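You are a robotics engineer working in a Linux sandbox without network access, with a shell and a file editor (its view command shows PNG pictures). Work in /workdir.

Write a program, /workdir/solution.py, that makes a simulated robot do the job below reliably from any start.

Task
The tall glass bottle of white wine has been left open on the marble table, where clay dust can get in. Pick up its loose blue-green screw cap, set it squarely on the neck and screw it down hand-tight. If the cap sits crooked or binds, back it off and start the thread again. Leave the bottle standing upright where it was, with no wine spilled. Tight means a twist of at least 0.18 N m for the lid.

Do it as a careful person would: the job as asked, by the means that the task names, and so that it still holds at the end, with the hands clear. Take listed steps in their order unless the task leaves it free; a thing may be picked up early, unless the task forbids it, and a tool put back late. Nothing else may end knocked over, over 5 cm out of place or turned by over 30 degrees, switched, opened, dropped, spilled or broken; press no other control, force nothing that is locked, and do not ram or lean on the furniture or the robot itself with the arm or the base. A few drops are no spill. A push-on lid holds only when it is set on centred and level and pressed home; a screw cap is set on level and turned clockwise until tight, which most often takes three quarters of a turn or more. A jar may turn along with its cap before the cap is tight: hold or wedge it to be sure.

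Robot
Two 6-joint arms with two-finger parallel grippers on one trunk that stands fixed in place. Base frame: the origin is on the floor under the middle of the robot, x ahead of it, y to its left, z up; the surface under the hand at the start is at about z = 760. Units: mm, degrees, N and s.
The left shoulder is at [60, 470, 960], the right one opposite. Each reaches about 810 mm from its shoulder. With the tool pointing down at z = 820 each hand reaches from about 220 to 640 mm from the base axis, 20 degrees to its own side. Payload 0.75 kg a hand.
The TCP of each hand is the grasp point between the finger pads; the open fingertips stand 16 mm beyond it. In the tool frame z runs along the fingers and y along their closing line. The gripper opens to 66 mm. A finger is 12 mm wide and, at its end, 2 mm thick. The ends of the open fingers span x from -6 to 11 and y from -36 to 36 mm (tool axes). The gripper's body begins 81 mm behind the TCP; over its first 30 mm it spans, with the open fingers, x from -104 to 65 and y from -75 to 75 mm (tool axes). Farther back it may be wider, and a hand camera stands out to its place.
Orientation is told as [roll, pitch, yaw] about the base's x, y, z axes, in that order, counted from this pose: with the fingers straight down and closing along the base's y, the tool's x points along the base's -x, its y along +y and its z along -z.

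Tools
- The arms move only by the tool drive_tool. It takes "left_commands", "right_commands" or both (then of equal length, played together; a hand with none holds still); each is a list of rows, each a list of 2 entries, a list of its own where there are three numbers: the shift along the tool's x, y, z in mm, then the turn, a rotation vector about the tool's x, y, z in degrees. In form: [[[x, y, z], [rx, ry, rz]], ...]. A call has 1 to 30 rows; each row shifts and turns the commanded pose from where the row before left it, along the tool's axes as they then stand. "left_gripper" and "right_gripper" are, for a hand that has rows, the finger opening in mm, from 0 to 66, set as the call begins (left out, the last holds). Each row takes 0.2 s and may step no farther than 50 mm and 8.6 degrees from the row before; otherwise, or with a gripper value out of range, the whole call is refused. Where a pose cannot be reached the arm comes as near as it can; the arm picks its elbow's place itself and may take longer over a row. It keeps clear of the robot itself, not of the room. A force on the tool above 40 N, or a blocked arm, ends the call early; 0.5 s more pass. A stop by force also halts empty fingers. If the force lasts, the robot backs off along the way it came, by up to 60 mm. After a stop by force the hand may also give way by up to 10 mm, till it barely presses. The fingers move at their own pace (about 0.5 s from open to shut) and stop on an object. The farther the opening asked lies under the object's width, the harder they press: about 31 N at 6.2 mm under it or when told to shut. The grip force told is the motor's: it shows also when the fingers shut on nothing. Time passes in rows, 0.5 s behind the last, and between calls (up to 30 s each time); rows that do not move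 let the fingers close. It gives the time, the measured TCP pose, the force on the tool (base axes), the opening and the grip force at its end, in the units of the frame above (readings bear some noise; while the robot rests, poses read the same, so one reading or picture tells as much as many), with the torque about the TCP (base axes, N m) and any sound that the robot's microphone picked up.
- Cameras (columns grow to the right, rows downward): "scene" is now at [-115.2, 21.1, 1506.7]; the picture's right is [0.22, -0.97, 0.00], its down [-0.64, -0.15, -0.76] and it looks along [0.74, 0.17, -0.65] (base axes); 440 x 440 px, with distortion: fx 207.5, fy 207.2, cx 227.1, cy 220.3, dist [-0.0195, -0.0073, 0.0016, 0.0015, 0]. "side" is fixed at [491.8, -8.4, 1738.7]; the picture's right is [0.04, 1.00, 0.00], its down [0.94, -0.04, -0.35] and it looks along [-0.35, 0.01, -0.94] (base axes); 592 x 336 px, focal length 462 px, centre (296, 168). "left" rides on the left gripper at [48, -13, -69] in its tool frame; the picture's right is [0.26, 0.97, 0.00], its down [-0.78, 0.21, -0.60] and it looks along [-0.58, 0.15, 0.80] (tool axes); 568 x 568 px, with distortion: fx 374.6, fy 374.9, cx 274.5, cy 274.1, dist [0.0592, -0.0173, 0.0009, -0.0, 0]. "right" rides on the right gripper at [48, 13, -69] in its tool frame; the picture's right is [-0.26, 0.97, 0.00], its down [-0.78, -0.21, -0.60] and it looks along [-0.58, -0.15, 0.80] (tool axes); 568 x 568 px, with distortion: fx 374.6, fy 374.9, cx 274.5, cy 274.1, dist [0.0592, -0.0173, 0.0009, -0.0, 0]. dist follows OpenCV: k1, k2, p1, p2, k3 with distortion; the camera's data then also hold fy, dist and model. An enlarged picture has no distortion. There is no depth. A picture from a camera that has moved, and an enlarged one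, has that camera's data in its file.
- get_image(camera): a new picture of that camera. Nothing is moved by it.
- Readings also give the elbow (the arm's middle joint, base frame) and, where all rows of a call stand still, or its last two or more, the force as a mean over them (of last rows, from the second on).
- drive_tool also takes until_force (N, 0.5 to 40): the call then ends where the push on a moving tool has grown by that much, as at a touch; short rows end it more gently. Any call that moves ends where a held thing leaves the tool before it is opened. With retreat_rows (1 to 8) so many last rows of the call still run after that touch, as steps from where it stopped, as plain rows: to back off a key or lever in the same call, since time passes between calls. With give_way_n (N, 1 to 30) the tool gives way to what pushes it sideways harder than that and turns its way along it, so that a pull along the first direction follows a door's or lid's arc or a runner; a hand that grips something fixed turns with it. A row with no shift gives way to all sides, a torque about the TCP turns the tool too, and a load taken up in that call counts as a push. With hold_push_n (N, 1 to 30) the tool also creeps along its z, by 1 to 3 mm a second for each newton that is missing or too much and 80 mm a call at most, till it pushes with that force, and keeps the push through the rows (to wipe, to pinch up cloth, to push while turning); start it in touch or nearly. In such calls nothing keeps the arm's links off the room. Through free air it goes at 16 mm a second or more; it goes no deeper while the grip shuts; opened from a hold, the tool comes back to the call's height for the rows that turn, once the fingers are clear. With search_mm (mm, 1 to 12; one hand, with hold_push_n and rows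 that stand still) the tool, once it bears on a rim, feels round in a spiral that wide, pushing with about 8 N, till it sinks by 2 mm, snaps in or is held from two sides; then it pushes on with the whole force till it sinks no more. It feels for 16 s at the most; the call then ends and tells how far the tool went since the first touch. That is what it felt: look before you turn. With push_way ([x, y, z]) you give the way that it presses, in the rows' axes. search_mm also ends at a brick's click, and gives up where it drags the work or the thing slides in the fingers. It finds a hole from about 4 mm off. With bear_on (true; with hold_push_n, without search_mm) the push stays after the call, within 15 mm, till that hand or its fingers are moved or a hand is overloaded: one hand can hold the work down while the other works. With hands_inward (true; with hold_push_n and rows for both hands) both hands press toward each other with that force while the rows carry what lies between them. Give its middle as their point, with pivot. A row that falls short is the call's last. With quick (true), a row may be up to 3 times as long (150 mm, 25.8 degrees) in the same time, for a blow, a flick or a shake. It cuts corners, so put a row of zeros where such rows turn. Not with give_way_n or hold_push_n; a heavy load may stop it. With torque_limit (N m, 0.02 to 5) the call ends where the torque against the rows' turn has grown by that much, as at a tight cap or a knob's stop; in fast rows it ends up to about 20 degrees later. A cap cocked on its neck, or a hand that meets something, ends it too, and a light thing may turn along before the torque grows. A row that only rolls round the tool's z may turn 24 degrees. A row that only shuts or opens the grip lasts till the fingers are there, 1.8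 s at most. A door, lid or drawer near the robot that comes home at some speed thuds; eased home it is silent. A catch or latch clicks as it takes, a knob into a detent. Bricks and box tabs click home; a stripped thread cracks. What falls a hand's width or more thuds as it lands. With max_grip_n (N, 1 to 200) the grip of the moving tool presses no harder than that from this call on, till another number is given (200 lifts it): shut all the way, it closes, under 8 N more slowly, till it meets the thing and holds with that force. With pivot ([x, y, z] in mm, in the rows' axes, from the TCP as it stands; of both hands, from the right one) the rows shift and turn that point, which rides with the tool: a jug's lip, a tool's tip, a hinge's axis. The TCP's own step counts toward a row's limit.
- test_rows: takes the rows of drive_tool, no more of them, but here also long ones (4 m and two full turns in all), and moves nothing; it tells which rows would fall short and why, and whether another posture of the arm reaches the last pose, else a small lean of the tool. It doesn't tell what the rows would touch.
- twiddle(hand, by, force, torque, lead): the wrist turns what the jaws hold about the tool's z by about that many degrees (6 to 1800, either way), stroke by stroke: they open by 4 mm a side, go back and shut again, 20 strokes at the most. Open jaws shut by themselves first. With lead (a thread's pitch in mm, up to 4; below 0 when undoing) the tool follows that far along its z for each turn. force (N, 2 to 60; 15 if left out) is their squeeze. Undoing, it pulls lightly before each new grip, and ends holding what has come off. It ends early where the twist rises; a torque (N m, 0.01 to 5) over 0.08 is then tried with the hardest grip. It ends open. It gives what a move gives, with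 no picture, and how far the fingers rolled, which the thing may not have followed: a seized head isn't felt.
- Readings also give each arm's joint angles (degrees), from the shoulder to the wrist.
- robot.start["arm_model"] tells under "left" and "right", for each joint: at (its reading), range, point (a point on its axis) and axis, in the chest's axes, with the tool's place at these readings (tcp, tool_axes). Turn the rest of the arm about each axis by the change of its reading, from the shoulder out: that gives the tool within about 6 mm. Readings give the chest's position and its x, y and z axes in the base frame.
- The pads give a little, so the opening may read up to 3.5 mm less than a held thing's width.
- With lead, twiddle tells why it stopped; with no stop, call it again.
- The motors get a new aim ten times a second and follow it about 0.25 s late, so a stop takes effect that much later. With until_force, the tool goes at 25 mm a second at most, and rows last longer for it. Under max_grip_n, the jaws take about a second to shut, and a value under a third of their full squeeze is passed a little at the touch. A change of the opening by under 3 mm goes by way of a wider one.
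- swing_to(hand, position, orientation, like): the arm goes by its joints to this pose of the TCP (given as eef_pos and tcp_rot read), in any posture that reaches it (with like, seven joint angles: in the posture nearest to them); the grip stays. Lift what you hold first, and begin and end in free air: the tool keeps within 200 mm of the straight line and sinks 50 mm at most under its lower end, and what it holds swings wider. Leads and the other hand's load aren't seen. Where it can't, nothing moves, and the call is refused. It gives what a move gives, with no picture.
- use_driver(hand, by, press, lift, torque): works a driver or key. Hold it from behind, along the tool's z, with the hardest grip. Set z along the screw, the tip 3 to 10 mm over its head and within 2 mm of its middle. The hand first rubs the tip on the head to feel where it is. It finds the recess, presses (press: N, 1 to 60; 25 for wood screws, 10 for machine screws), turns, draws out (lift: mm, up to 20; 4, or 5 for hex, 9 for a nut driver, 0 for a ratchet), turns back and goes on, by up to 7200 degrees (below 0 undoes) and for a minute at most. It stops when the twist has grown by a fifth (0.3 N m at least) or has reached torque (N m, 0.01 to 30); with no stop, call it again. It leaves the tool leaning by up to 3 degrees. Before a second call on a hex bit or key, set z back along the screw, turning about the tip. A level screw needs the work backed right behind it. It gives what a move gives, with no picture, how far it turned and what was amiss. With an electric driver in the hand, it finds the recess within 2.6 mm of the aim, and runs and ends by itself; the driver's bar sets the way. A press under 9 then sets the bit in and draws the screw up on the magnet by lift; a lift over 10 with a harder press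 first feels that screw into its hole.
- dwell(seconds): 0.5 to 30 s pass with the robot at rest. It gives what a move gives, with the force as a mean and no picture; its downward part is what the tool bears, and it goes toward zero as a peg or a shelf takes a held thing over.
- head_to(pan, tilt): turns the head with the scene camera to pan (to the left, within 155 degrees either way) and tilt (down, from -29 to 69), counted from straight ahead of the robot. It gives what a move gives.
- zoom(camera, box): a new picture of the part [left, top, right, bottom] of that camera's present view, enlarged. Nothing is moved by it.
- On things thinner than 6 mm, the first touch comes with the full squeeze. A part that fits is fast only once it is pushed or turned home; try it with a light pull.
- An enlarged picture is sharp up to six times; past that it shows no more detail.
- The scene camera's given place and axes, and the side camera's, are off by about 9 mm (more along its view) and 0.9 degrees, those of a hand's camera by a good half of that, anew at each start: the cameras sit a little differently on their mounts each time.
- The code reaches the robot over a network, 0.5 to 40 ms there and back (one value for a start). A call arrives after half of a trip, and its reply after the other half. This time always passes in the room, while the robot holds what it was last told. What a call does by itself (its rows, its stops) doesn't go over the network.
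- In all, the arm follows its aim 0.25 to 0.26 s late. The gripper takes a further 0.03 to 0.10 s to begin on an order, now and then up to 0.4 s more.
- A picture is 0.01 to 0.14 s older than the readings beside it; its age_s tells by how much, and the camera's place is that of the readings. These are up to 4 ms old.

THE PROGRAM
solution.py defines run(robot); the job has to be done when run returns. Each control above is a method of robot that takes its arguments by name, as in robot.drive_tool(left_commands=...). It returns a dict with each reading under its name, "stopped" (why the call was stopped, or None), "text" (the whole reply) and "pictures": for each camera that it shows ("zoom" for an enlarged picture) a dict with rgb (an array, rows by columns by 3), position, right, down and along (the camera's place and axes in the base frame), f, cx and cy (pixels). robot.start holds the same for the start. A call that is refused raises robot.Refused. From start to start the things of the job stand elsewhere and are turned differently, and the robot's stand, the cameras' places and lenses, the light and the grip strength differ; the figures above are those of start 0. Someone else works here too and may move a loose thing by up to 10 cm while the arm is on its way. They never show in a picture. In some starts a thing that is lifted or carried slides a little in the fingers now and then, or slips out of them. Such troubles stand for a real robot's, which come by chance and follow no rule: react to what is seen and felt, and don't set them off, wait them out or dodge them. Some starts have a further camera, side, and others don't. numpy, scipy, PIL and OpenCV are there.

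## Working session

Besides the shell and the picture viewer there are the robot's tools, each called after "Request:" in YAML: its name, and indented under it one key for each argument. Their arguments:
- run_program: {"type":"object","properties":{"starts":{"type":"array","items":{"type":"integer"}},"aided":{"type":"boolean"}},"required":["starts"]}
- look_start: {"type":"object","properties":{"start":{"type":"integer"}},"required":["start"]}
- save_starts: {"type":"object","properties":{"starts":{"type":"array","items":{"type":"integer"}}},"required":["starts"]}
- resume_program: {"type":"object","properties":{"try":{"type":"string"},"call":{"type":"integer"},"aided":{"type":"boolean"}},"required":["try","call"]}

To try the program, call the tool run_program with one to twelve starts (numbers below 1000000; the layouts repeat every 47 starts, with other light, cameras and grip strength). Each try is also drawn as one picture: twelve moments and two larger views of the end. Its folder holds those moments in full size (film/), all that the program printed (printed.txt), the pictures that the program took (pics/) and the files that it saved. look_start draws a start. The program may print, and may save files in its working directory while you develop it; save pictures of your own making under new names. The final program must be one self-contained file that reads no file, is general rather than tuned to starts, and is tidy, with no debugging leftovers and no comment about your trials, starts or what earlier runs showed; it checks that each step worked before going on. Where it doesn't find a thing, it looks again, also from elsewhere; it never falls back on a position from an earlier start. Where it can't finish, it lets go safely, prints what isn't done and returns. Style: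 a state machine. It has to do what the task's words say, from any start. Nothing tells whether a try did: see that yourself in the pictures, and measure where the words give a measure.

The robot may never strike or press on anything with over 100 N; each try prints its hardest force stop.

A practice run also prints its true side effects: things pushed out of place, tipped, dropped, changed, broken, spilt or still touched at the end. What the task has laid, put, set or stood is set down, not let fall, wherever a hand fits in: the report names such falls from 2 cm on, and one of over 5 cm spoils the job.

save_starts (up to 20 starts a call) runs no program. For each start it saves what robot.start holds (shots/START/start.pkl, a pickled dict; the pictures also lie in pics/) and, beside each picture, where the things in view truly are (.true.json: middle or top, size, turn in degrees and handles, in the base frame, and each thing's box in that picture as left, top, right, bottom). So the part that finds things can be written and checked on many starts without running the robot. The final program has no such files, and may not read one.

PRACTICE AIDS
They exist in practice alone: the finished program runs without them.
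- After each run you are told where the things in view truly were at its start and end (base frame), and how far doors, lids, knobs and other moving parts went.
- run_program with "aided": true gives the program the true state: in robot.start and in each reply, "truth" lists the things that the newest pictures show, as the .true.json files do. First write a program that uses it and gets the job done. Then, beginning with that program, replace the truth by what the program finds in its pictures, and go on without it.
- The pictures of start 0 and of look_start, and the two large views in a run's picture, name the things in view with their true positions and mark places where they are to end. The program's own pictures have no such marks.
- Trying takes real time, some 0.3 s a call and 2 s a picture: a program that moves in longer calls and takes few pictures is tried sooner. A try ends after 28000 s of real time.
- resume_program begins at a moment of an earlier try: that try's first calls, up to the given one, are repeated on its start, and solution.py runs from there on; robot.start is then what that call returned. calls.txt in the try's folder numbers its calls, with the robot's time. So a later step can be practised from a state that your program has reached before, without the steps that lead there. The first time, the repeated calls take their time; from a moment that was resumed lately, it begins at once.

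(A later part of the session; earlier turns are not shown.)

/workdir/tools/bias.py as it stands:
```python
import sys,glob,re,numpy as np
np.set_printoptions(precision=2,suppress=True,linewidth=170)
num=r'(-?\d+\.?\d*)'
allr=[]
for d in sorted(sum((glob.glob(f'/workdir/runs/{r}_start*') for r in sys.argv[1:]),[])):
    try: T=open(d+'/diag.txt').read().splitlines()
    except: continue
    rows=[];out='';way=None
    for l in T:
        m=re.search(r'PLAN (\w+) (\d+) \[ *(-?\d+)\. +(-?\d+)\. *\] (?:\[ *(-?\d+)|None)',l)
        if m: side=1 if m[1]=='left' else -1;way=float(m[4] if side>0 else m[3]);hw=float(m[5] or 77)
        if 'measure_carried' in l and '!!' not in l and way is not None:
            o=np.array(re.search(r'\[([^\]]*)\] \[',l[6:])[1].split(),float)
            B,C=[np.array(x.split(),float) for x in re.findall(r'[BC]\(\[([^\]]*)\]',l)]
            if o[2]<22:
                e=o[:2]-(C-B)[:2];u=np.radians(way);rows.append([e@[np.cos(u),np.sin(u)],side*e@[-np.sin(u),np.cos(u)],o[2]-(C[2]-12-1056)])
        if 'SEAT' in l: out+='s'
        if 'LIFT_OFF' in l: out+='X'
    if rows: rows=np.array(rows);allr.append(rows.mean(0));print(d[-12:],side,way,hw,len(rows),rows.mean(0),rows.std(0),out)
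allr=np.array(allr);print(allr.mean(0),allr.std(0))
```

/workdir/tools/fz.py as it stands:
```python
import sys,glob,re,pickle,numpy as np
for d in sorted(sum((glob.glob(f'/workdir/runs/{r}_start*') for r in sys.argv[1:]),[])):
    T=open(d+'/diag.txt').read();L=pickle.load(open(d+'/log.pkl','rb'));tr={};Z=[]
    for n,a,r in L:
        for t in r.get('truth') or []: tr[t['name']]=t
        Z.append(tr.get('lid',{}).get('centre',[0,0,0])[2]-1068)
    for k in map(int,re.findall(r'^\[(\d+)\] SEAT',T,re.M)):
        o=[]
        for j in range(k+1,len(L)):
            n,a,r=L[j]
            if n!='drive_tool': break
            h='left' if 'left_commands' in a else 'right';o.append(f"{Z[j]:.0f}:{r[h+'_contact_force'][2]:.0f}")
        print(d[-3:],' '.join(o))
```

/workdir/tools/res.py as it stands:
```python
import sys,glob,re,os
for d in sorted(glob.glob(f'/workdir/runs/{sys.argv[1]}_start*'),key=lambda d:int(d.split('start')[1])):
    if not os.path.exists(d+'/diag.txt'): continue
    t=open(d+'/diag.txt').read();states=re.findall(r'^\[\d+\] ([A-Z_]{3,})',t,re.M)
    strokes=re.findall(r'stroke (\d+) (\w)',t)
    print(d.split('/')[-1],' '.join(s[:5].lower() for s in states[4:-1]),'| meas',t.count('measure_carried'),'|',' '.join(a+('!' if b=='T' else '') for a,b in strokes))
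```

Request:
run_program:
  starts: [132,133,134,135,136,137,138,139,140,141,99,131]
  aided: true

```text
start 132: the program ran to its end; ended at 228 s after 243 calls; force stops 0; side effects: none; picture: runs/029_start132/film.png
truly, at the start (base frame, mm): white wine bottle middle [400.0, 104.0, 908.0], turned 132.0 degrees; lid middle [370.0, -120.0, 772.0], turned 180.0 degrees; stirring stick middle [579.0, -130.0, 853.0], turned -177.0 degrees; glaze brush middle [571.0, -120.0, 854.0], turned -174.0 degrees; glaze jar lid middle [580.0, 20.0, 844.0], turned -90.0 degrees
truly, at the end (base frame, mm): white wine bottle middle [398.0, 103.0, 908.0], turned 128.0 degrees; lid middle [398.0, 103.0, 1048.0], turned -115.0 degrees; small spray bottle trigger middle [543.0, 498.0, 940.0], turned to -0.0 degrees (shut 0.0, open 20.0); small spray bottle middle [549.0, 469.0, 872.0], turned -80.0 degrees; stirring stick middle [579.0, -130.0, 853.0], turned -177.0 degrees; banding wheel top middle [610.0, -340.0, 817.0], turned to 0.0 degrees (shut 0.0, open 360.0); round paintbrush middle [666.0, 282.0, 847.0], turned -148.0 degrees; filbert paintbrush middle [682.0, 295.0, 858.0], turned -141.0 degrees; glaze brush middle [571.0, -120.0, 854.0], turned -174.0 degrees; small round sponge middle [560.0, 310.0, 774.0]; liner paintbrush middle [699.0, 288.0, 850.0], turned -132.0 degrees; banding wheel middle [610.0, -340.0, 781.0], turned 180.0 degrees; flat paintbrush middle [691.0, 289.0, 830.0], turned -144.0 degrees; flat paintbrush middle [705.0, 275.0, 845.0], turned -169.0 degrees; bisque tile middle [550.0, 170.0, 764.0], turned -176.0 degrees; brush beaker middle [600.0, -120.0, 808.0], turned 180.0 degrees
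truly, parts that move: small spray bottle trigger turns from 0 (shut) to 20 (open) degrees: -0 at the start, -0 to -0 on the way, -0 at the end; banding wheel top turns from 0 (shut) to 360 (open) degrees: 0 at the start, 0 to 0 on the way, 0 at the end
done: the cap is screwed down tight and the bottle stands upright

start 133: the program ran to its end; ended at 227 s after 255 calls; force stops 0; side effects: none; picture: runs/029_start133/film.png
truly, at the start (base frame, mm): white wine bottle middle [441.0, 47.0, 908.0], turned -43.0 degrees; lid middle [370.0, -120.0, 772.0], turned -180.0 degrees; glaze jar lid middle [580.0, 20.0, 844.0], turned -90.0 degrees; stirring stick middle [579.0, -130.0, 853.0], turned -177.0 degrees
truly, at the end (base frame, mm): white wine bottle middle [438.0, 47.0, 908.0], turned -43.0 degrees; lid middle [438.0, 47.0, 1048.0], turned -85.0 degrees; small spray bottle trigger middle [543.0, 499.0, 940.0], turned to -0.0 degrees (shut 0.0, open 20.0); small spray bottle middle [548.0, 469.0, 872.0], turned -80.0 degrees; banding wheel top middle [610.0, -340.0, 817.0], turned to 0.0 degrees (shut 0.0, open 360.0); stirring stick middle [579.0, -130.0, 853.0], turned -177.0 degrees; round paintbrush middle [666.0, 282.0, 847.0], turned -148.0 degrees; filbert paintbrush middle [681.0, 296.0, 858.0], turned -141.0 degrees; small round sponge middle [560.0, 310.0, 774.0]; glaze brush middle [571.0, -120.0, 854.0], turned -174.0 degrees; liner paintbrush middle [699.0, 289.0, 850.0], turned -132.0 degrees; flat paintbrush middle [691.0, 289.0, 830.0], turned -144.0 degrees; flat paintbrush middle [705.0, 275.0, 845.0], turned -169.0 degrees; banding wheel middle [610.0, -340.0, 781.0], turned 180.0 degrees; mop paintbrush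 middle [700.0, 229.0, 829.0], turned -162.0 degrees; bisque tile middle [550.0, 170.0, 764.0], turned -176.0 degrees
truly, parts that move: banding wheel top turns from 0 (shut) to 360 (open) degrees: 0 at the start, 0 to 0 on the way, 0 at the end; small spray bottle trigger turns from 0 (shut) to 20 (open) degrees: -0 at the start, -0 to -0 on the way, -0 at the end
the cap did not go down on the neck
done: the cap is screwed down tight and the bottle stands upright

start 134: the program ran to its end; ended at 200 s after 211 calls; force stops 0; side effects: none; picture: runs/029_start134/film.png
truly, at the start (base frame, mm): white wine bottle middle [370.0, 95.0, 908.0], turned 7.0 degrees; glaze jar lid middle [580.0, 70.0, 844.0], turned -90.0 degrees; unfired clay tile middle [450.0, -585.0, 765.0], turned 174.0 degrees
truly, at the end (base frame, mm): white wine bottle middle [369.0, 95.0, 908.0], turned 5.0 degrees; lid middle [369.0, 95.0, 1048.0], turned -67.0 degrees; small spray bottle trigger middle [543.0, 549.0, 940.0], turned to -0.0 degrees (shut 0.0, open 20.0); small spray bottle middle [548.0, 519.0, 872.0], turned -80.0 degrees; banding wheel top middle [610.0, -290.0, 817.0], turned to 0.0 degrees (shut 0.0, open 360.0); round paintbrush middle [666.0, 332.0, 847.0], turned -148.0 degrees; filbert paintbrush middle [681.0, 346.0, 858.0], turned -141.0 degrees; small round sponge middle [560.0, 360.0, 774.0]; stirring stick middle [579.0, -80.0, 853.0], turned -177.0 degrees; liner paintbrush middle [699.0, 339.0, 850.0], turned -132.0 degrees; bisque tile middle [550.0, 220.0, 764.0], turned -176.0 degrees; flat paintbrush middle [691.0, 339.0, 830.0], turned -144.0 degrees; flat paintbrush middle [705.0, 325.0, 845.0], turned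 -169.0 degrees; mop paintbrush middle [700.0, 279.0, 829.0], turned -162.0 degrees; glaze jar lid middle [580.0, 70.0, 844.0], turned -90.0 degrees; banding wheel middle [610.0, -290.0, 781.0], turned 180.0 degrees
truly, parts that move: small spray bottle trigger turns from 0 (shut) to 20 (open) degrees: -0 at the start, -0 to -0 on the way, -0 at the end; banding wheel top turns from 0 (shut) to 360 (open) degrees: 0 at the start, 0 to 0 on the way, 0 at the end
done: the cap is screwed down tight and the bottle stands upright

start 135: the program ran to its end; ended at 224 s after 239 calls; force stops 0; side effects: none; picture: runs/029_start135/film.png
truly, at the start (base frame, mm): white wine bottle middle [374.0, 79.0, 908.0], turned 108.0 degrees; lid middle [370.0, -120.0, 772.0], turned 180.0 degrees; stirring stick middle [579.0, -130.0, 853.0], turned -177.0 degrees; glaze jar lid middle [580.0, 20.0, 844.0], turned -90.0 degrees
truly, at the end (base frame, mm): white wine bottle middle [371.0, 78.0, 908.0], turned 102.0 degrees; lid middle [371.0, 78.0, 1048.0], turned -72.0 degrees; small spray bottle middle [549.0, 469.0, 872.0], turned -80.0 degrees; banding wheel top middle [610.0, -340.0, 817.0], turned to 0.0 degrees (shut 0.0, open 360.0); stirring stick middle [579.0, -130.0, 853.0], turned -177.0 degrees; round paintbrush middle [666.0, 282.0, 847.0], turned -148.0 degrees; filbert paintbrush middle [682.0, 295.0, 858.0], turned -141.0 degrees; glaze brush middle [571.0, -120.0, 854.0], turned -174.0 degrees; small round sponge middle [560.0, 310.0, 774.0]; liner paintbrush middle [699.0, 288.0, 850.0], turned -132.0 degrees; flat paintbrush middle [691.0, 289.0, 830.0], turned -144.0 degrees; banding wheel middle [610.0, -340.0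, 781.0], turned 180.0 degrees; flat paintbrush middle [705.0, 275.0, 845.0], turned -169.0 degrees; mop paintbrush middle [700.0, 228.0, 829.0], turned -162.0 degrees; round paintbrush middle [705.0, 270.0, 834.0], turned -117.0 degrees; bisque tile middle [550.0, 170.0, 764.0], turned -176.0 degrees
truly, parts that move: small spray bottle trigger turns from 0 (shut) to 20 (open) degrees: -0 at the start, -0 to -0 on the way, -0 at the end; banding wheel top turns from 0 (shut) to 360 (open) degrees: 0 at the start, 0 to 0 on the way, 0 at the end
the cap did not go down on the neck
done: the cap is screwed down tight and the bottle stands upright

start 136: the program ran to its end; ended at 217 s after 230 calls; force stops 0; side effects: none; picture: runs/029_start136/film.png
truly, at the start (base frame, mm): white wine bottle middle [400.0, -33.0, 908.0], turned -169.0 degrees; small spray bottle trigger middle [543.0, 498.0, 940.0], turned to -0.0 degrees (shut 0.0, open 20.0); small spray bottle middle [549.0, 469.0, 872.0], turned -80.0 degrees; lid middle [370.0, -120.0, 772.0], turned 180.0 degrees
truly, at the end (base frame, mm): white wine bottle middle [398.0, -32.0, 908.0], turned -173.0 degrees; lid middle [398.0, -32.0, 1048.0], turned -73.0 degrees; small spray bottle middle [549.0, 469.0, 872.0], turned -80.0 degrees; banding wheel top middle [610.0, -340.0, 817.0], turned to 0.0 degrees (shut 0.0, open 360.0); round paintbrush middle [666.0, 282.0, 847.0], turned -148.0 degrees; stirring stick middle [579.0, -130.0, 853.0], turned -177.0 degrees; filbert paintbrush middle [682.0, 295.0, 858.0], turned -141.0 degrees; small round sponge middle [560.0, 310.0, 774.0]; glaze brush middle [571.0, -120.0, 854.0], turned -174.0 degrees; liner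 paintbrush middle [699.0, 288.0, 850.0], turned -132.0 degrees; flat paintbrush middle [691.0, 289.0, 830.0], turned -144.0 degrees; flat paintbrush middle [705.0, 275.0, 845.0], turned -169.0 degrees; banding wheel middle [610.0, -340.0, 781.0], turned 180.0 degrees; mop paintbrush middle [700.0, 228.0, 829.0], turned -162.0 degrees; bisque tile middle [550.0, 170.0, 764.0], turned -176.0 degrees; round paintbrush middle [705.0, 270.0, 834.0], turned -117.0 degrees
truly, parts that move: small spray bottle trigger turns from 0 (shut) to 20 (open) degrees: -0 at the start, -0 to -0 on the way, -0 at the end; banding wheel top turns from 0 (shut) to 360 (open) degrees: 0 at the start, 0 to 0 on the way, 0 at the end
done: the cap is screwed down tight and the bottle stands upright

start 137: the program ran to its end; ended at 222 s after 240 calls; force stops 0; side effects: none; picture: runs/029_start137/film.png
truly, at the start (base frame, mm): white wine bottle middle [339.0, 17.0, 908.0], turned -15.0 degrees; lid middle [370.0, -70.0, 772.0], turned 180.0 degrees; glaze jar lid middle [580.0, 70.0, 844.0], turned -90.0 degrees
truly, at the end (base frame, mm): white wine bottle middle [338.0, 18.0, 908.0], turned -20.0 degrees; lid middle [338.0, 18.0, 1047.0], turned -71.0 degrees; small spray bottle trigger middle [543.0, 548.0, 940.0], turned to -0.0 degrees (shut 0.0, open 20.0); small spray bottle middle [549.0, 519.0, 872.0], turned -80.0 degrees; round paintbrush middle [666.0, 332.0, 847.0], turned -148.0 degrees; banding wheel top middle [610.0, -290.0, 817.0], turned to 0.0 degrees (shut 0.0, open 360.0); filbert paintbrush middle [682.0, 345.0, 858.0], turned -141.0 degrees; small round sponge middle [560.0, 360.0, 774.0]; liner paintbrush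 middle [699.0, 338.0, 850.0], turned -132.0 degrees; bisque tile middle [550.0, 220.0, 764.0], turned -176.0 degrees; flat paintbrush middle [691.0, 339.0, 830.0], turned -144.0 degrees; flat paintbrush middle [705.0, 325.0, 845.0], turned -169.0 degrees; stirring stick middle [579.0, -80.0, 853.0], turned -177.0 degrees; mop paintbrush middle [700.0, 278.0, 829.0], turned -162.0 degrees; glaze jar lid middle [580.0, 70.0, 844.0], turned -90.0 degrees; detail paintbrush middle [715.0, 291.0, 849.0], turned -125.0 degrees
truly, parts that move: small spray bottle trigger turns from 0 (shut) to 20 (open) degrees: -0 at the start, -0 to -0 on the way, -0 at the end; banding wheel top turns from 0 (shut) to 360 (open) degrees: 0 at the start, 0 to 0 on the way, 0 at the end
done: the cap is screwed down tight and the bottle stands upright

start 138: the program ran to its end; ended at 238 s after 239 calls; force stops 0; side effects: none; picture: runs/029_start138/film.png
truly, at the start (base frame, mm): white wine bottle middle [470.0, 38.0, 908.0], turned 157.0 degrees; lid middle [370.0, -70.0, 772.0], turned -180.0 degrees; stirring stick middle [579.0, -80.0, 853.0], turned -177.0 degrees; glaze jar lid middle [580.0, 70.0, 844.0], turned -90.0 degrees; glaze brush middle [571.0, -70.0, 854.0], turned -174.0 degrees
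truly, at the end (base frame, mm): white wine bottle middle [469.0, 37.0, 908.0], turned 156.0 degrees; lid middle [469.0, 37.0, 1048.0], turned -114.0 degrees; small spray bottle trigger middle [543.0, 549.0, 940.0], turned to -0.0 degrees (shut 0.0, open 20.0); banding wheel top middle [610.0, -290.0, 817.0], turned to 0.0 degrees (shut 0.0, open 360.0); small spray bottle middle [548.0, 519.0, 872.0], turned -80.0 degrees; round paintbrush middle [666.0, 332.0, 847.0], turned -148.0 degrees; filbert paintbrush middle [681.0, 346.0, 858.0], turned -141.0 degrees; small round sponge middle [560.0, 360.0, 774.0]; stirring stick middle [579.0, -80.0, 853.0], turned -177.0 degrees; liner paintbrush middle [699.0, 339.0, 850.0], turned -132.0 degrees; bisque tile middle [550.0, 220.0, 764.0], turned -176.0 degrees; glaze brush middle [571.0, -70.0, 854.0], turned -174.0 degrees; banding wheel middle [610.0, -290.0, 781.0], turned 180.0 degrees; flat paintbrush middle [705.0, 325.0, 845.0], turned -169.0 degrees; glaze jar lid middle [580.0, 70.0, 844.0], turned -90.0 degrees; detail paintbrush middle [714.0, 291.0, 849.0], turned -125.0 degrees
truly, parts that move: banding wheel top turns from 0 (shut) to 360 (open) degrees: 0 at the start, 0 to 0 on the way, 0 at the end; small spray bottle trigger turns from 0 (shut) to 20 (open) degrees: -0 at the start, -0 to -0 on the way, -0 at the end
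pick: the cap on the table is not where it was
pick: the cap on the table is not where it was
done: the cap is screwed down tight and the bottle stands upright

start 139: the program ran to its end; ended at 218 s after 238 calls; force stops 0; side effects: none; picture: runs/029_start139/film.png
truly, at the start (base frame, mm): white wine bottle middle [406.0, 125.0, 908.0], turned -101.0 degrees; glaze jar lid middle [580.0, 70.0, 844.0], turned -90.0 degrees; unfired clay tile middle [450.0, -585.0, 765.0], turned 174.0 degrees
truly, at the end (base frame, mm): white wine bottle middle [406.0, 125.0, 908.0], turned -101.0 degrees; lid middle [406.0, 125.0, 1047.0], turned -124.0 degrees; small spray bottle trigger middle [543.0, 549.0, 940.0], turned to -0.0 degrees (shut 0.0, open 20.0); small spray bottle middle [548.0, 519.0, 872.0], turned -80.0 degrees; round paintbrush middle [666.0, 332.0, 847.0], turned -148.0 degrees; banding wheel top middle [610.0, -290.0, 817.0], turned to 0.0 degrees (shut 0.0, open 360.0); filbert paintbrush middle [681.0, 346.0, 858.0], turned -141.0 degrees; small round sponge middle [560.0, 360.0, 774.0]; stirring stick middle [579.0, -80.0, 853.0], turned -177.0 degrees; liner paintbrush middle [699.0, 339.0, 850.0], turned -132.0 degrees; bisque tile middle [550.0, 220.0, 764.0], turned -176.0 degrees; flat paintbrush middle [691.0, 339.0, 830.0], turned -144.0 degrees; flat paintbrush middle [705.0, 325.0, 845.0], turned -169.0 degrees; mop paintbrush middle [700.0, 279.0, 829.0], turned -162.0 degrees; glaze jar lid middle [580.0, 70.0, 844.0], turned -90.0 degrees; glaze brush middle [571.0, -70.0, 854.0], turned -174.0 degrees
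truly, parts that move: small spray bottle trigger turns from 0 (shut) to 20 (open) degrees: -0 at the start, -0 to -0 on the way, -0 at the end; banding wheel top turns from 0 (shut) to 360 (open) degrees: 0 at the start, 0 to 0 on the way, 0 at the end
done: the cap is screwed down tight and the bottle stands upright

start 140: the program ran to its end; ended at 321 s after 396 calls; force stops 0; side effects: none; picture: runs/029_start140/film.png
truly, at the start (base frame, mm): white wine bottle middle [344.0, 63.0, 908.0], turned 155.0 degrees; lid middle [370.0, -20.0, 772.0], turned -180.0 degrees; glaze jar lid middle [580.0, 120.0, 844.0], turned -90.0 degrees; stirring stick middle [579.0, -30.0, 853.0], turned -177.0 degrees
truly, at the end (base frame, mm): white wine bottle middle [344.0, 63.0, 908.0], turned 155.0 degrees; lid middle [343.0, 69.0, 1062.0], turned -163.0 degrees; small spray bottle trigger middle [543.0, 599.0, 940.0], turned to -0.0 degrees (shut 0.0, open 20.0); glaze jar lid middle [580.0, 120.0, 844.0], turned -90.0 degrees; round paintbrush middle [666.0, 382.0, 847.0], turned -148.0 degrees; banding wheel top middle [610.0, -240.0, 817.0], turned to 0.0 degrees (shut 0.0, open 360.0); filbert paintbrush middle [681.0, 396.0, 858.0], turned -141.0 degrees; bisque tile middle [550.0, 270.0, 764.0], turned -176.0 degrees; small round sponge middle [560.0, 410.0, 774.0]; small spray bottle middle [548.0, 569.0, 872.0], turned -80.0 degrees; liner paintbrush middle [699.0, 389.0, 850.0], turned -132.0 degrees; mop paintbrush middle [700.0, 329.0, 829.0], turned -162.0 degrees; flat paintbrush middle [705.0, 375.0, 845.0], turned -169.0 degrees; flat paintbrush middle [691.0, 389.0, 830.0], turned -144.0 degrees; detail paintbrush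 middle [714.0, 341.0, 849.0], turned -125.0 degrees; flat paintbrush middle [709.0, 334.0, 834.0], turned -163.0 degrees
truly, parts that move: small spray bottle trigger turns from 0 (shut) to 20 (open) degrees: -0 at the start, -0 to -0 on the way, -0 at the end; banding wheel top turns from 0 (shut) to 360 (open) degrees: 0 at the start, 0 to 0 on the way, 0 at the end
the cap did not go down on the neck
the cap did not go down on the neck
seat: the neck is not under the cap
hold: the cap is not at the neck
come_to_cap: the cap on the neck is not where it was
come_to_cap: the cap on the neck is not where it was
come_to_cap: the cap on the neck is not where it was
come_to_cap: the cap on the neck is not where it was
come_to_cap: the cap on the neck is not where it was
watch: the cap on the neck is not where it was
come_to_cap: the cap on the neck is not where it was
come_to_cap: the cap on the neck is not where it was
come_to_cap: the cap on the neck is not where it was
come_to_cap: the cap on the neck is not where it was
come_to_cap: the cap on the neck is not where it was
not done: the cap is not screwed down tight

start 141: the program ran to its end; ended at 191 s after 203 calls; force stops 0; side effects: none; picture: runs/029_start141/film.png
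truly, at the start (base frame, mm): white wine bottle middle [389.0, 41.0, 908.0], turned 18.0 degrees; lid middle [370.0, -70.0, 772.0], turned 180.0 degrees; glaze jar lid middle [580.0, 70.0, 844.0], turned -90.0 degrees
truly, at the end (base frame, mm): white wine bottle middle [388.0, 41.0, 908.0], turned 18.0 degrees; lid middle [388.0, 41.0, 1047.0], turned -65.0 degrees; small spray bottle middle [549.0, 519.0, 872.0], turned -80.0 degrees; round paintbrush middle [666.0, 332.0, 847.0], turned -148.0 degrees; banding wheel top middle [610.0, -290.0, 817.0], turned to 0.0 degrees (shut 0.0, open 360.0); filbert paintbrush middle [682.0, 345.0, 858.0], turned -141.0 degrees; small round sponge middle [560.0, 360.0, 774.0]; liner paintbrush middle [699.0, 338.0, 850.0], turned -132.0 degrees; bisque tile middle [550.0, 220.0, 764.0], turned -176.0 degrees; flat paintbrush middle [691.0, 339.0, 830.0], turned -144.0 degrees; flat paintbrush middle [705.0, 325.0, 845.0], turned -169.0 degrees; stirring stick middle [579.0, -80.0, 853.0], turned -177.0 degrees; mop paintbrush middle [700.0, 278.0, 829.0], turned -162.0 degrees; glaze jar lid middle [580.0, 70.0, 844.0], turned -90.0 degrees; detail paintbrush middle [715.0, 291.0, 849.0], turned -125.0 degrees; round paintbrush middle [705.0, 320.0, 834.0], turned -117.0 degrees
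truly, parts that move: banding wheel top turns from 0 (shut) to 360 (open) degrees: 0 at the start, 0 to 0 on the way, 0 at the end; small spray bottle trigger turns from 0 (shut) to 20 (open) degrees: -0 at the start, -0 to -0 on the way, -0 at the end
done: the cap is screwed down tight and the bottle stands upright

start 99: the program ran to its end; ended at 267 s after 314 calls; force stops 0; side effects: none; picture: runs/029_start99/film.png
truly, at the start (base frame, mm): white wine bottle middle [242.0, 344.0, 908.0], turned 106.0 degrees; glaze jar lid middle [361.0, 460.0, 844.0], turned -45.0 degrees; stirring stick middle [466.0, 353.0, 853.0], turned -132.0 degrees; glaze brush middle [454.0, 354.0, 854.0], turned -129.0 degrees; glaze jar middle [361.0, 460.0, 804.0], turned -45.0 degrees; brush beaker middle [474.0, 375.0, 808.0], turned -135.0 degrees; round paintbrush middle [389.0, 623.0, 827.0], turned -140.0 degrees; round-end wooden modelling tool middle [399.0, 627.0, 832.0], turned -114.0 degrees; wedge-end wooden modelling tool middle [406.0, 638.0, 837.0], turned -138.0 degrees; pointed wooden modelling tool middle [358.0, 661.0, 842.0], turned -108.0 degrees; slant-end wooden modelling tool middle [383.0, 673.0, 847.0], turned -105.0 degrees; pointed wooden modelling tool middle [369.0, 664.0, 833.0], turned -128.0 degrees; lid middle [311.0, 212.0, 772.0], turned -135.0 degrees; bisque tile middle [233.0, 544.0, 764.0], turned -131.0 degrees; mop paintbrush middle [298.0, 692.0, 829.0], turned -117.0 degrees; detail paintbrush middle [299.0, 711.0, 849.0], turned -80.0 degrees
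truly, at the end (base frame, mm): white wine bottle middle [240.0, 339.0, 908.0], turned 93.0 degrees; lid middle [240.0, 339.0, 1048.0], turned -147.0 degrees; stirring stick middle [466.0, 353.0, 853.0], turned -132.0 degrees; glaze brush middle [454.0, 354.0, 854.0], turned -129.0 degrees; glaze jar lid middle [361.0, 460.0, 844.0], turned -45.0 degrees; brush beaker middle [474.0, 375.0, 808.0], turned -135.0 degrees; glaze jar middle [361.0, 460.0, 804.0], turned -45.0 degrees; banding wheel top middle [636.0, 226.0, 817.0], turned to 0.0 degrees (shut 0.0, open 360.0); round paintbrush middle [389.0, 623.0, 827.0], turned -140.0 degrees; round-end wooden modelling tool middle [399.0, 627.0, 832.0], turned -114.0 degrees; banding wheel middle [636.0, 226.0, 781.0], turned -135.0 degrees; wedge-end wooden modelling tool middle [406.0, 638.0, 837.0], turned -138.0 degrees; tapered wooden rib middle [659.0, 365.0, 772.0], turned -118.0 degrees; bamboo box middle [660.0, 371.0, 776.0], turned -123.0 degrees
truly, parts that move: banding wheel top turns from 0 (shut) to 360 (open) degrees: 0 at the start, 0 to 0 on the way, 0 at the end; calliper wing nut turns from 0 (shut) to 180 (open) degrees: 0 at the start, 0 to 0 on the way, 0 at the end
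the cap did not go down on the neck
the cap did not go down on the neck
the cap did not go down on the neck
done: the cap is screwed down tight and the bottle stands upright

start 131: the program ran to its end; ended at 210 s after 230 calls; force stops 0; side effects: none; picture: runs/029_start131/film.png
truly, at the start (base frame, mm): white wine bottle middle [468.0, 99.0, 908.0], turned -123.0 degrees; lid middle [370.0, -70.0, 772.0], turned 180.0 degrees; stirring stick middle [579.0, -80.0, 853.0], turned -177.0 degrees; glaze brush middle [571.0, -70.0, 854.0], turned -174.0 degrees
truly, at the end (base frame, mm): white wine bottle middle [468.0, 97.0, 908.0], turned -131.0 degrees; lid middle [468.0, 97.0, 1047.0], turned -149.0 degrees; small spray bottle trigger middle [543.0, 548.0, 940.0], turned to -0.0 degrees (shut 0.0, open 20.0); banding wheel top middle [610.0, -290.0, 817.0], turned to 0.0 degrees (shut 0.0, open 360.0); small spray bottle middle [549.0, 519.0, 872.0], turned -80.0 degrees; round paintbrush middle [666.0, 332.0, 847.0], turned -148.0 degrees; filbert paintbrush middle [682.0, 345.0, 858.0], turned -141.0 degrees; small round sponge middle [560.0, 360.0, 774.0]; stirring stick middle [579.0, -80.0, 853.0], turned -177.0 degrees; liner paintbrush middle [699.0, 338.0, 850.0], turned -132.0 degrees; bisque tile middle [550.0, 220.0, 764.0], turned -176.0 degrees; banding wheel middle [610.0, -290.0, 781.0], turned 180.0 degrees; glaze brush middle [571.0, -70.0, 854.0], turned -174.0 degrees; flat paintbrush middle [705.0, 325.0, 845.0], turned -169.0 degrees; mop paintbrush middle [700.0, 278.0, 829.0], turned -162.0 degrees; glaze jar lid middle [580.0, 70.0, 844.0], turned -90.0 degrees
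truly, parts that move: small spray bottle trigger turns from 0 (shut) to 20 (open) degrees: -0 at the start, -0 to -0 on the way, -0 at the end; banding wheel top turns from 0 (shut) to 360 (open) degrees: 0 at the start, 0 to 0 on the way, 0 at the end
done: the cap is screwed down tight and the bottle stands upright
```

```bash
cd /workdir && python3 tools/res.py 029 | cut -c1-200; python3 tools/fz.py 029; python3 tools/bias.py 029; sed -n '/ALIGN/,/COME_TO/p' runs/029_start140/diag.txt | cut -c1-170 | grep -v "s BOTTLE" | grep -v " NECK 0"; grep "TABLE\|PLAN" runs/029_start138/diag.txt | cut -c1-120
```

```text
029_start99 carry watch align seat lift_ align seat lift_ align seat lift_ align seat hold run_d hold screw inspe finis | meas 11 | 50 50 50 50 50 21! 7!
029_start131 carry watch align seat hold screw inspe finis | meas 3 | 50 50 50 50 50 29! 14!
029_start132 carry watch align seat hold screw inspe finis | meas 4 | 50 50 50 50 50 36! 21!
029_start133 carry watch align seat lift_ align seat hold screw inspe finis | meas 7 | 50 50 50 50 50 29! 7!
029_start134 carry watch align seat hold screw inspe finis | meas 3 | 50 50 50 50 50 21! 7!
029_start135 carry watch align seat lift_ align seat hold screw inspe finis | meas 5 | 50 50 50 50 50 29! 7!
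029_start136 carry watch align seat hold screw inspe finis | meas 3 | 50 50 50 50 50 21! 7!
029_start137 carry watch align seat hold screw inspe finis | meas 5 | 50 50 50 50 50 21! 7!
029_start138 recov find appro pick recov find appro pick carry watch align seat hold screw inspe finis | meas 3 | 50 50 50 50 50 14! 14!
029_start139 carry watch align seat hold screw inspe finis | meas 5 | 50 50 50 50 50 21! 7!
029_start140 carry watch align seat lift_ align seat lift_ align seat recov carry watch align seat hold recov find come_ recov find come_ recov find come_ recov find come_ recov find come_ recov find 
029_start141 carry watch align seat hold screw inspe finis | meas 3 | 50 50 50 50 50 21! 7!
131 7:5 6:5 2:6 2:5 -2:6 -6:-1 -9:4 -10:5 -12:4 -12:5 -17:6 -17:6 -17:11 -17:13 -17:16
132 7:6 2:7 -2:6 -5:6 -7:6 -8:7 -11:6 -13:6 -17:5 -17:10 -17:14 -17:14 -17:17
133 4:4 3:5 1:2 1:8 1:8 0:9
133 2:10 0:7 -3:8 -8:7 -8:-2 -12:6 -11:0 -17:8 -17:2 -17:6 -17:16
134 5:10 4:10 2:10 -1:9 -3:10 -4:8 -7:9 -9:9 -15:7 -17:7 -17:3 -18:10 -17:14 -17:20
135 2:-9 2:-8 2:4 0:2 0:13 0:15
135 6:-10 3:-8 -2:5 -2:4 -1:7 -6:6 -9:6 -15:1 -13:6 -15:6 -17:12 -17:16
136 5:5 1:4 -3:6 -6:5 -7:6 -7:8 -10:6 -14:6 -14:5 -17:8 -17:8 -17:9 -17:10 -17:15
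137 8:6 5:5 1:5 -1:1 -3:6 -4:7 -8:6 -12:6 -14:6 -16:6 -18:8 -17:12 -17:15 -17:11 -17:13
138 3:2 4:7 0:3 -1:6 -4:6 -6:6 -10:5 -10:-3 -16:6 -17:8 -17:8 -17:13 -17:15
139 7:3 4:7 3:0 -2:6 -3:3 -8:6 -8:6 -12:7 -13:5 -18:7 -18:8 -17:8 -17:15 -17:16
140 15:8 11:8 11:6 5:7 4:2 1:7 1:6 0:8 0:9 0:17
140 14:-4 10:5 7:7 4:3 0:7 0:4 0:15 0:17
140 13:-6 14:2 11:7 10:7 8:7 6:6 4:6 3:8 2:7 0:8 0:9
140 10:6 7:4 3:1 2:4 3:2 0:7 0:7 0:9 0:17
141 5:8 2:6 0:10 -2:8 -5:8 -7:8 -9:8 -11:8 -13:8 -16:6 -17:8 -17:9 -17:10 -17:15
t99 3:8 1:7 0:10 0:15 0:22
t99 2:8 0:7 0:12 -1:17
t99 4:7 1:7 0:8 0:11 0:15
t99 5:6 2:7 0:8 -4:7 -5:5 -7:7 -10:8 -11:6 -14:8 -17:7 -17:14 -17:21
029_start131 1 -87.0 54.0 2 [-0.05  0.19 -1.28] [0.29 0.09 0.27] s
029_start132 1 -83.0 59.0 3 [-0.66 -0.32  0.49] [0.48 0.36 0.43] s
029_start133 -1 78.0 -63.0 6 [-0.33  0.53 -0.17] [0.32 0.45 0.24] sXs
029_start134 -1 91.0 -51.0 2 [-0.31 -0.09 -0.08] [0.21 0.03 0.17] s
029_start135 -1 91.0 -51.0 4 [-0.18 -0.04  0.49] [0.17 0.78 0.59] sXs
029_start136 -1 83.0 -56.0 2 [-0.34  0.47 -0.61] [0.05 0.25 0.04] s
029_start137 -1 85.0 -58.0 4 [-0.03 -0.19 -0.53] [0.28 0.41 0.1 ] s
029_start138 1 -72.0 65.0 2 [ 0.09 -0.7  -0.4 ] [0.45 0.33 0.38] s
029_start139 1 -80.0 59.0 4 [-0.67  0.48 -0.87] [0.39 0.67 0.6 ] s
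029_start140 -1 87.0 -54.0 19 [ 7.79 -8.33 -8.28] [3.78 3.89 3.19] sXsXss
029_start141 -1 87.0 -52.0 2 [ 0.   -0.52  0.03] [0.28 0.07 0.07] s
/029_start99 1 -120.0 78.0 10 [-0.72 -0.25  1.21] [0.72 0.47 0.57] sXsXsXs
[ 0.38 -0.73 -0.83] [2.25 2.32 2.33]
[63] ALIGN t=48 B([344 63 908.0] yaw 155 tilt 0 ) C([346 65 1107.0] yaw -159 tilt 0 )
[64]      r CAP 0.58 [ 346.1   69.9 1095.7] d [-0.3 -1.   0.6] tilt 2.1
[65]      l CAP 0.70 [ 347.    71.9 1092.1] d [-2.4  7.4 -7.9] tilt 2.2
[65]    measure_carried [-7.27 11.37 30.09] [ 0.01 -0.01  1.  ] B([344 63 908.0] yaw 155 tilt 0 ) C([346 65 1107.0] yaw -159 tilt 0 )
[75]      r CAP 0.60 [ 353.9   58.5 1086. ] d [ 0.2 -0.1 -0.4] tilt 2.2
[76]      l CAP 0.59 [ 354.5   60.7 1082.7] d [-0.3  0.2  0.4] tilt 2.7
[76]    measure_carried [-0.11  0.48 20.1 ] [-0.01 -0.    1.  ] B([344 63 908.0] yaw 155 tilt 0 ) C([354 53 1098.0] yaw -159 tilt 1 )
[80]      r CAP 0.57 [ 354.    58.5 1074. ] d [-0.2  0.1  0.2] tilt 1.8
[81]      l CAP 0.53 [ 355.8   59.3 1072.2] d [ 1.3 -1.3  1.5] tilt 4.4
[81]    measure_carried [ 1.69 -1.33  9.54] [-0.01 -0.    1.  ] B([344 63 908.0] yaw 155 tilt 0 ) C([354 53 1086.0] yaw -159 tilt 1 )
[90]      r CAP 0.59 [ 351.1   60.2 1070.7] d [-0.2  0.1 -0.2] tilt 1.5
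[91]      l CAP 0.51 [ 351.3   62.6 1067.3] d [-1.7  1.5 -1.6] tilt 4.1
[91]    measure_carried [-3.45  2.74  3.97] [ 0.01 -0.    1.  ] B([344 63 908.0] yaw 155 tilt 0 ) C([351 55 1082.0] yaw -159 tilt 0 )
[94]      r CAP 0.59 [ 354.9   57.3 1075.5] d [ 0.5 -0.3 -0.3] tilt 1.8
[95]      l CAP 0.56 [ 355.8   58.8 1073.1] d [ 0.7 -0.9  1.1] tilt 0.8
[95]    measure_carried [ 1.04 -1.05  9.7 ] [-0.01  0.01  1.  ] B([344 63 908.0] yaw 155 tilt 0 ) C([355 52 1087.0] yaw -159 tilt 1 )
[98]      r CAP 0.57 [ 353.8   58.4 1073.6] d [ 0.  -0.2  0.8] tilt 1.9
[99]      l CAP 0.49 [ 354.6   60.3 1070.9] d [-0.   0.4 -0.4] tilt 1.4
[99]    measure_carried [-0.23  0.54  7.48] [ 0.01 -0.01  1.  ] B([344 63 908.0] yaw 155 tilt 0 ) C([354 53 1085.0] yaw -159 tilt 0 )
[99] SEAT t=68 B([344 63 908.0] yaw 155 tilt 0 ) C([354 53 1085.0] yaw -159 tilt 0 )
[110]      l CAP_ON_NECK 0.54 [ 356.7   61.8 1053.7] d [1.8 2.  0.6] tilt 0.2
[110]    measure_on_neck 9.2 0.23 B([345 64 908.0] yaw 155 tilt 0 ) C([355 54 1068.0] yaw -160 tilt 1 )
[110]    aim [ 0.1  0.  -0. ] misses [[-0.2, -0.5, 0.0]]
[110] LIFT_OFF t=76 B([345 64 908.0] yaw 155 tilt 0 ) C([355 54 1068.0] yaw -160 tilt 1 )
[111] ALIGN t=78 B([344 63 908.0] yaw 155 tilt 0 ) C([358 55 1089.0] yaw -160 tilt 1 )
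[112]      r CAP 0.60 [ 358.5   60.5 1077.1] d [ 0.1  0.4 -0.4] tilt 3.0
[113]      l CAP 0.56 [ 359.1   62.7 1074. ] d [-0.2  0.3 -0.4] tilt 3.2
[113]    measure_carried [ 3.79  2.82 10.62] [-0.   -0.02  1.  ] B([344 63 908.0] yaw 155 tilt 0 ) C([358 55 1089.0] yaw -160 tilt 1 )
[118]      r CAP 0.57 [ 355.3   57.7 1074.5] d [-0.  -0.3  0.2] tilt 1.4
[119]      l CAP 0.50 [ 356.6   59.6 1071.7] d [ 0.7 -0.4  0.3] tilt 1.2
[119]    measure_carried [ 1.75 -0.71  8.45] [-0.  0.  1.] B([344 63 908.0] yaw 155 tilt 0 ) C([355 52 1086.0] yaw -159 tilt 1 )
[122]      r CAP 0.58 [ 353.4   60.  1075.2] d [-0.1  0.2 -0. ] tilt 1.7
[123]      l CAP 0.56 [ 354.2   61.9 1072. ] d [-0.6  0.1 -0.3] tilt 1.4
[123]    measure_carried [-1.24  2.23  8.39] [ 0. -0.  1.] B([344 63 908.0] yaw 155 tilt 0 ) C([353 54 1087.0] yaw -159 tilt 0 )
[129]      r CAP 0.58 [ 355.2   59.  1074.3] d [-0.1  0.2 -0.1] tilt 1.7
[130]      l CAP 0.52 [ 357.1   59.6 1072.2] d [ 1.1 -1.3  1.1] tilt 5.2
[130]    measure_carried [ 2.95 -1.21  9.37] [-0.01  0.    1.  ] B([344 63 908.0] yaw 155 tilt 0 ) C([355 53 1086.0] yaw -159 tilt 1 )
[134]      r CAP 0.57 [ 353.    61.2 1071.7] d [ 0.3 -0.4  0. ] tilt 2.1
[135]      l CAP 0.51 [ 355.2   61.1 1070.5] d [ 0.3 -0.6  0.9] tilt 7.3
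[135]    measure_carried [0.91 0.93 7.15] [-0.01 -0.01  1.  ] B([344 63 908.0] yaw 155 tilt 0 ) C([353 56 1084.0] yaw -159 tilt 0 )
[135] SEAT t=90 B([344 63 908.0] yaw 155 tilt 0 ) C([353 56 1084.0] yaw -159 tilt 0 )
[144]      l CAP_ON_NECK 0.54 [ 352.9   63.2 1053.6] d [-1.4  3.   0.5] tilt 3.3
[144]    measure_on_neck 7.0 3.3 B([344 63 908.0] yaw 155 tilt 0 ) C([353 56 1068.0] yaw -159 tilt 1 )
[144]    aim [ 0.3  0.9 -0. ] misses [[-0.2, -0.5, 0.0], [0.2, -0.5, 0.0]]
[144] LIFT_OFF t=97 B([344 63 908.0] yaw 155 tilt 0 ) C([353 56 1068.0] yaw -159 tilt 1 )
[145] ALIGN t=98 B([344 63 908.0] yaw 155 tilt 0 ) C([352 55 1089.0] yaw -159 tilt 0 )
[146]      r CAP 0.59 [ 352.2   60.1 1077. ] d [-0.4 -0.2  0.3] tilt 1.4
[147]      l CAP 0.53 [ 352.9   62.2 1074. ] d [-1.5  2.1 -1.8] tilt 2.6
[147]    measure_carried [-1.93  2.42 10.38] [0.02 0.   1.  ] B([344 63 908.0] yaw 155 tilt 0 ) C([352 55 1089.0] yaw -159 tilt 1 )
[151]      r CAP 0.56 [ 354.2   59.6 1073.4] d [-0.1  0.7 -0.4] tilt 1.5
[152]      l CAP 0.52 [ 356.4   59.9 1072.1] d [ 1.5 -1.8  1.7] tilt 6.0
[152]    measure_carried [1.57 0.19 8.39] [-0.01 -0.    1.  ] B([344 63 908.0] yaw 155 tilt 0 ) C([354 54 1085.0] yaw -159 tilt 1 )
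[161]      r CAP 0.58 [ 352.9   59.7 1075.9] d [ 0.  -0.3  0.4] tilt 1.7
[162]      l CAP 0.52 [ 353.4   61.6 1073.5] d [-1.7  1.6 -1.1] tilt 3.2
[162]    measure_carried [-1.64  1.99  9.68] [ 0.01 -0.01  1.  ] B([344 63 908.0] yaw 155 tilt 0 ) C([353 54 1088.0] yaw -159 tilt 0 )
[168]      r CAP 0.59 [ 354.9   58.7 1075.1] d [ 0.4 -0.2 -0.2] tilt 1.9
[169]      l CAP 0.54 [ 356.8   59.7 1072.5] d [ 1.4 -0.9 -0.2] tilt 4.0
[169]    measure_carried [ 2.04 -0.38  9.27] [-0.01  0.    1.  ] B([344 63 908.0] yaw 155 tilt 0 ) C([355 54 1087.0] yaw -159 tilt 1 )
[174]      r CAP 0.58 [ 352.8   60.7 1072.8] d [-0.4  0.3  0.2] tilt 2.0
[175]      l CAP 0.55 [ 354.4   62.1 1070.9] d [-0.2  0.4  0.6] tilt 1.3
[175]    measure_carried [-0.51  2.22  7.48] [ 0.   -0.01  1.  ] B([344 63 908.0] yaw 155 tilt 0 ) C([353 55 1085.0] yaw -159 tilt 0 )
[177]      r CAP 0.58 [ 354.3   60.3 1074.6] d [ 0.4  0.1 -0.2] tilt 2.1
[178]      l CAP 0.56 [ 354.7   62.2 1071.8] d [-1.2  0.5 -0.8] tilt 1.1
[178]    measure_carried [0.76 1.41 8.94] [ 0.   -0.01  1.  ] B([344 63 908.0] yaw 155 tilt 0 ) C([354 55 1087.0] yaw -159 tilt 0 )
[178] SEAT t=116 B([344 63 908.0] yaw 155 tilt 0 ) C([354 55 1087.0] yaw -159 tilt 0 )
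[190]      l CAP_ON_NECK 0.49 [ 354.6   63.9 1053.4] d [0.6 3.2 0.8] tilt 3.1
[190]   !! measure_on_neck Moved('the neck is not under the cap')
[190]   !! seat Moved('the neck is not under the cap')
[190] RECOVER t=125 B([344 63 908.0] yaw 155 tilt 0 ) C([354 56 1068.0] yaw -159 tilt 1 )
[195] CARRY t=135 B([344 63 908.0] yaw 155 tilt 0 ) C([410 -319 1123.0] yaw 138 tilt 15 )
[196]      r CAP 0.63 [ 413.6 -309.4 1110.1] d [ 0.4 -0.  -0.6] tilt 14.8
[196]    PLAN right 45 [87. 37.] [-54.  90.   0.] 63 seat 77
[202] WATCH t=141 B([344 63 908.0] yaw 155 tilt 0 ) C([347 68 1107.0] yaw -159 tilt 0 )
[209] ALIGN t=147 B([344 63 908.0] yaw 155 tilt 0 ) C([346 69 1107.0] yaw -159 tilt 0 )
[210]      r CAP 0.58 [ 345.6   74.8 1095.7] d [-0.9 -0.6  0.7] tilt 2.1
[211]      l CAP 0.71 [ 346.2   76.9 1091.6] d [ 1.6  3.2 -4.3] tilt 2.4
[211]    measure_carried [ 0.8   7.51 38.15] [ 0.01 -0.01  1.  ] B([344 63 908.0] yaw 155 tilt 0 ) C([346 69 1107.0] yaw -159 tilt 0 )
[216]      r CAP 0.60 [ 345.4   68.5 1074.5] d [ 0.4 -0.1 -0.6] tilt 1.8
[217]      l CAP 0.62 [ 346.1   70.5 1071.8] d [ 0.1 -0.   1.3] tilt 0.4
[217]    measure_carried [ 1.62 -0.17 17.99] [-0.  0.  1.] B([344 63 908.0] yaw 155 tilt 0 ) C([345 63 1087.0] yaw -159 tilt 1 )
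[220]      r CAP 0.57 [ 344.7   70.2 1064.2] d [-0.   0.1  0.1] tilt 2.0
[221]      l CAP 0.56 [ 345.8   72.  1059.1] d [ 0.6 -0.5 -2.2] tilt 1.3
[221]    measure_carried [1.28 0.92 4.78] [0. 0. 1.] B([344 63 908.0] yaw 155 tilt 0 ) C([345 65 1074.0] yaw -159 tilt 1 )
[225]      r CAP 0.57 [ 343.9   71.1 1068.3] d [-0.2  0.3  0.2] tilt 2.7
[226]      l CAP 0.60 [ 345.2   72.7 1065.7] d [ 1. -1.  3.] tilt 0.3
[226]    measure_carried [ 0.34  2.07 11.05] [-0.01 -0.01  1.  ] B([344 63 908.0] yaw 155 tilt 0 ) C([344 66 1080.0] yaw -159 tilt 1 )
[226] SEAT t=156 B([344 63 908.0] yaw 155 tilt 0 ) C([344 66 1080.0] yaw -159 tilt 1 )
[236]      l CAP_ON_NECK 0.59 [ 345.5   75.  1053.4] d [1.2 3.8 9.5] tilt 0.3
[236]    measure_on_neck 28.4 0.29 B([344 63 908.0] yaw 155 tilt 0 ) C([344 68 1068.0] yaw -159 tilt 1 )
[239]    aim [ 0.3  1.4 -0. ] misses [[-0.2, -0.5, 0.0], [0.2, -0.5, 0.0]]
[239] HOLD t=166 B([344 63 908.0] yaw 155 tilt 0 ) C([343 69 1062.0] yaw -163 tilt 29 )
[240]      l CAP_ON_NECK 0.25 [ 355.    58.4 1065.2] d [  9.5 -16.6  -6.3] tilt 20.0
[240]   !! measure_on_neck Moved('the cap is not at the neck')
[240]   !! hold Moved('the cap is not at the neck')
[240] RECOVER t=166 B([344 63 908.0] yaw 155 tilt 0 ) C([343 69 1062.0] yaw -163 tilt 29 )
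[244] FIND t=177 B([344 63 908.0] yaw 155 tilt 0 ) C([343 69 1062.0] yaw -163 tilt 29 )
[247]      s CAP 0.44 [ 352.8   74.9 1043.5] d [5.2 3.6 7.9] tilt 11.4
[247] COME_TO_CAP t=177 B([344 63 908.0] yaw 155 tilt 0 ) C([343 69 1062.0] yaw -163 tilt 29 )
[28]      s CAP_ON_TABLE 0.77 [368.8 -78.8 757.9] d [ 2.7  0.1 -2.1] tilt 0.5
[28]    PLAN right 45 [75. 25.] [-62.  90.   0.] 53 seat 60
[35]      r CAP_ON_TABLE 0.70 [348.4 -63.7 764.4] d [-20.4  15.2   6.5] tilt 1.5
[38]      r CAP_ON_TABLE 0.74 [362.4 -73.5 763.8] d [14.1 -9.8 -0.7] tilt 0.5
[43]      s CAP_ON_TABLE 0.76 [368.8 -78.8 757.8] d [ 2.7  0.1 -2.2] tilt 0.6
[43]    PLAN right 45 [75. 25.] [-62.  90.   0.] 53 seat 60
[50]      r CAP_ON_TABLE 0.70 [347.8 -63.4 764.4] d [-21.   15.4   6.6] tilt 1.7
[53]      r CAP_ON_TABLE 0.74 [362.4 -73.4 763.8] d [ 14.5 -10.   -0.6] tilt 0.5
[58]      s CAP_ON_TABLE 0.76 [368.7 -78.9 757.9] d [ 2.7  0.1 -2.1] tilt 0.6
[58]    PLAN left 45 [-22. -72.] [65. 90.  0.] 61 seat -67
[69]      l CAP_ON_TABLE 0.68 [364.6 -77.1 766.2] d [-4.2  1.7  8.2] tilt 0.1
[71]      l CAP_ON_TABLE 0.64 [364.2 -77.2 766.6] d [-0.3 -0.1  0.4] tilt 0.7
[77]    PLAN left 45 [-22. -72.] [65. 90.  0.] 61 seat -67
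```

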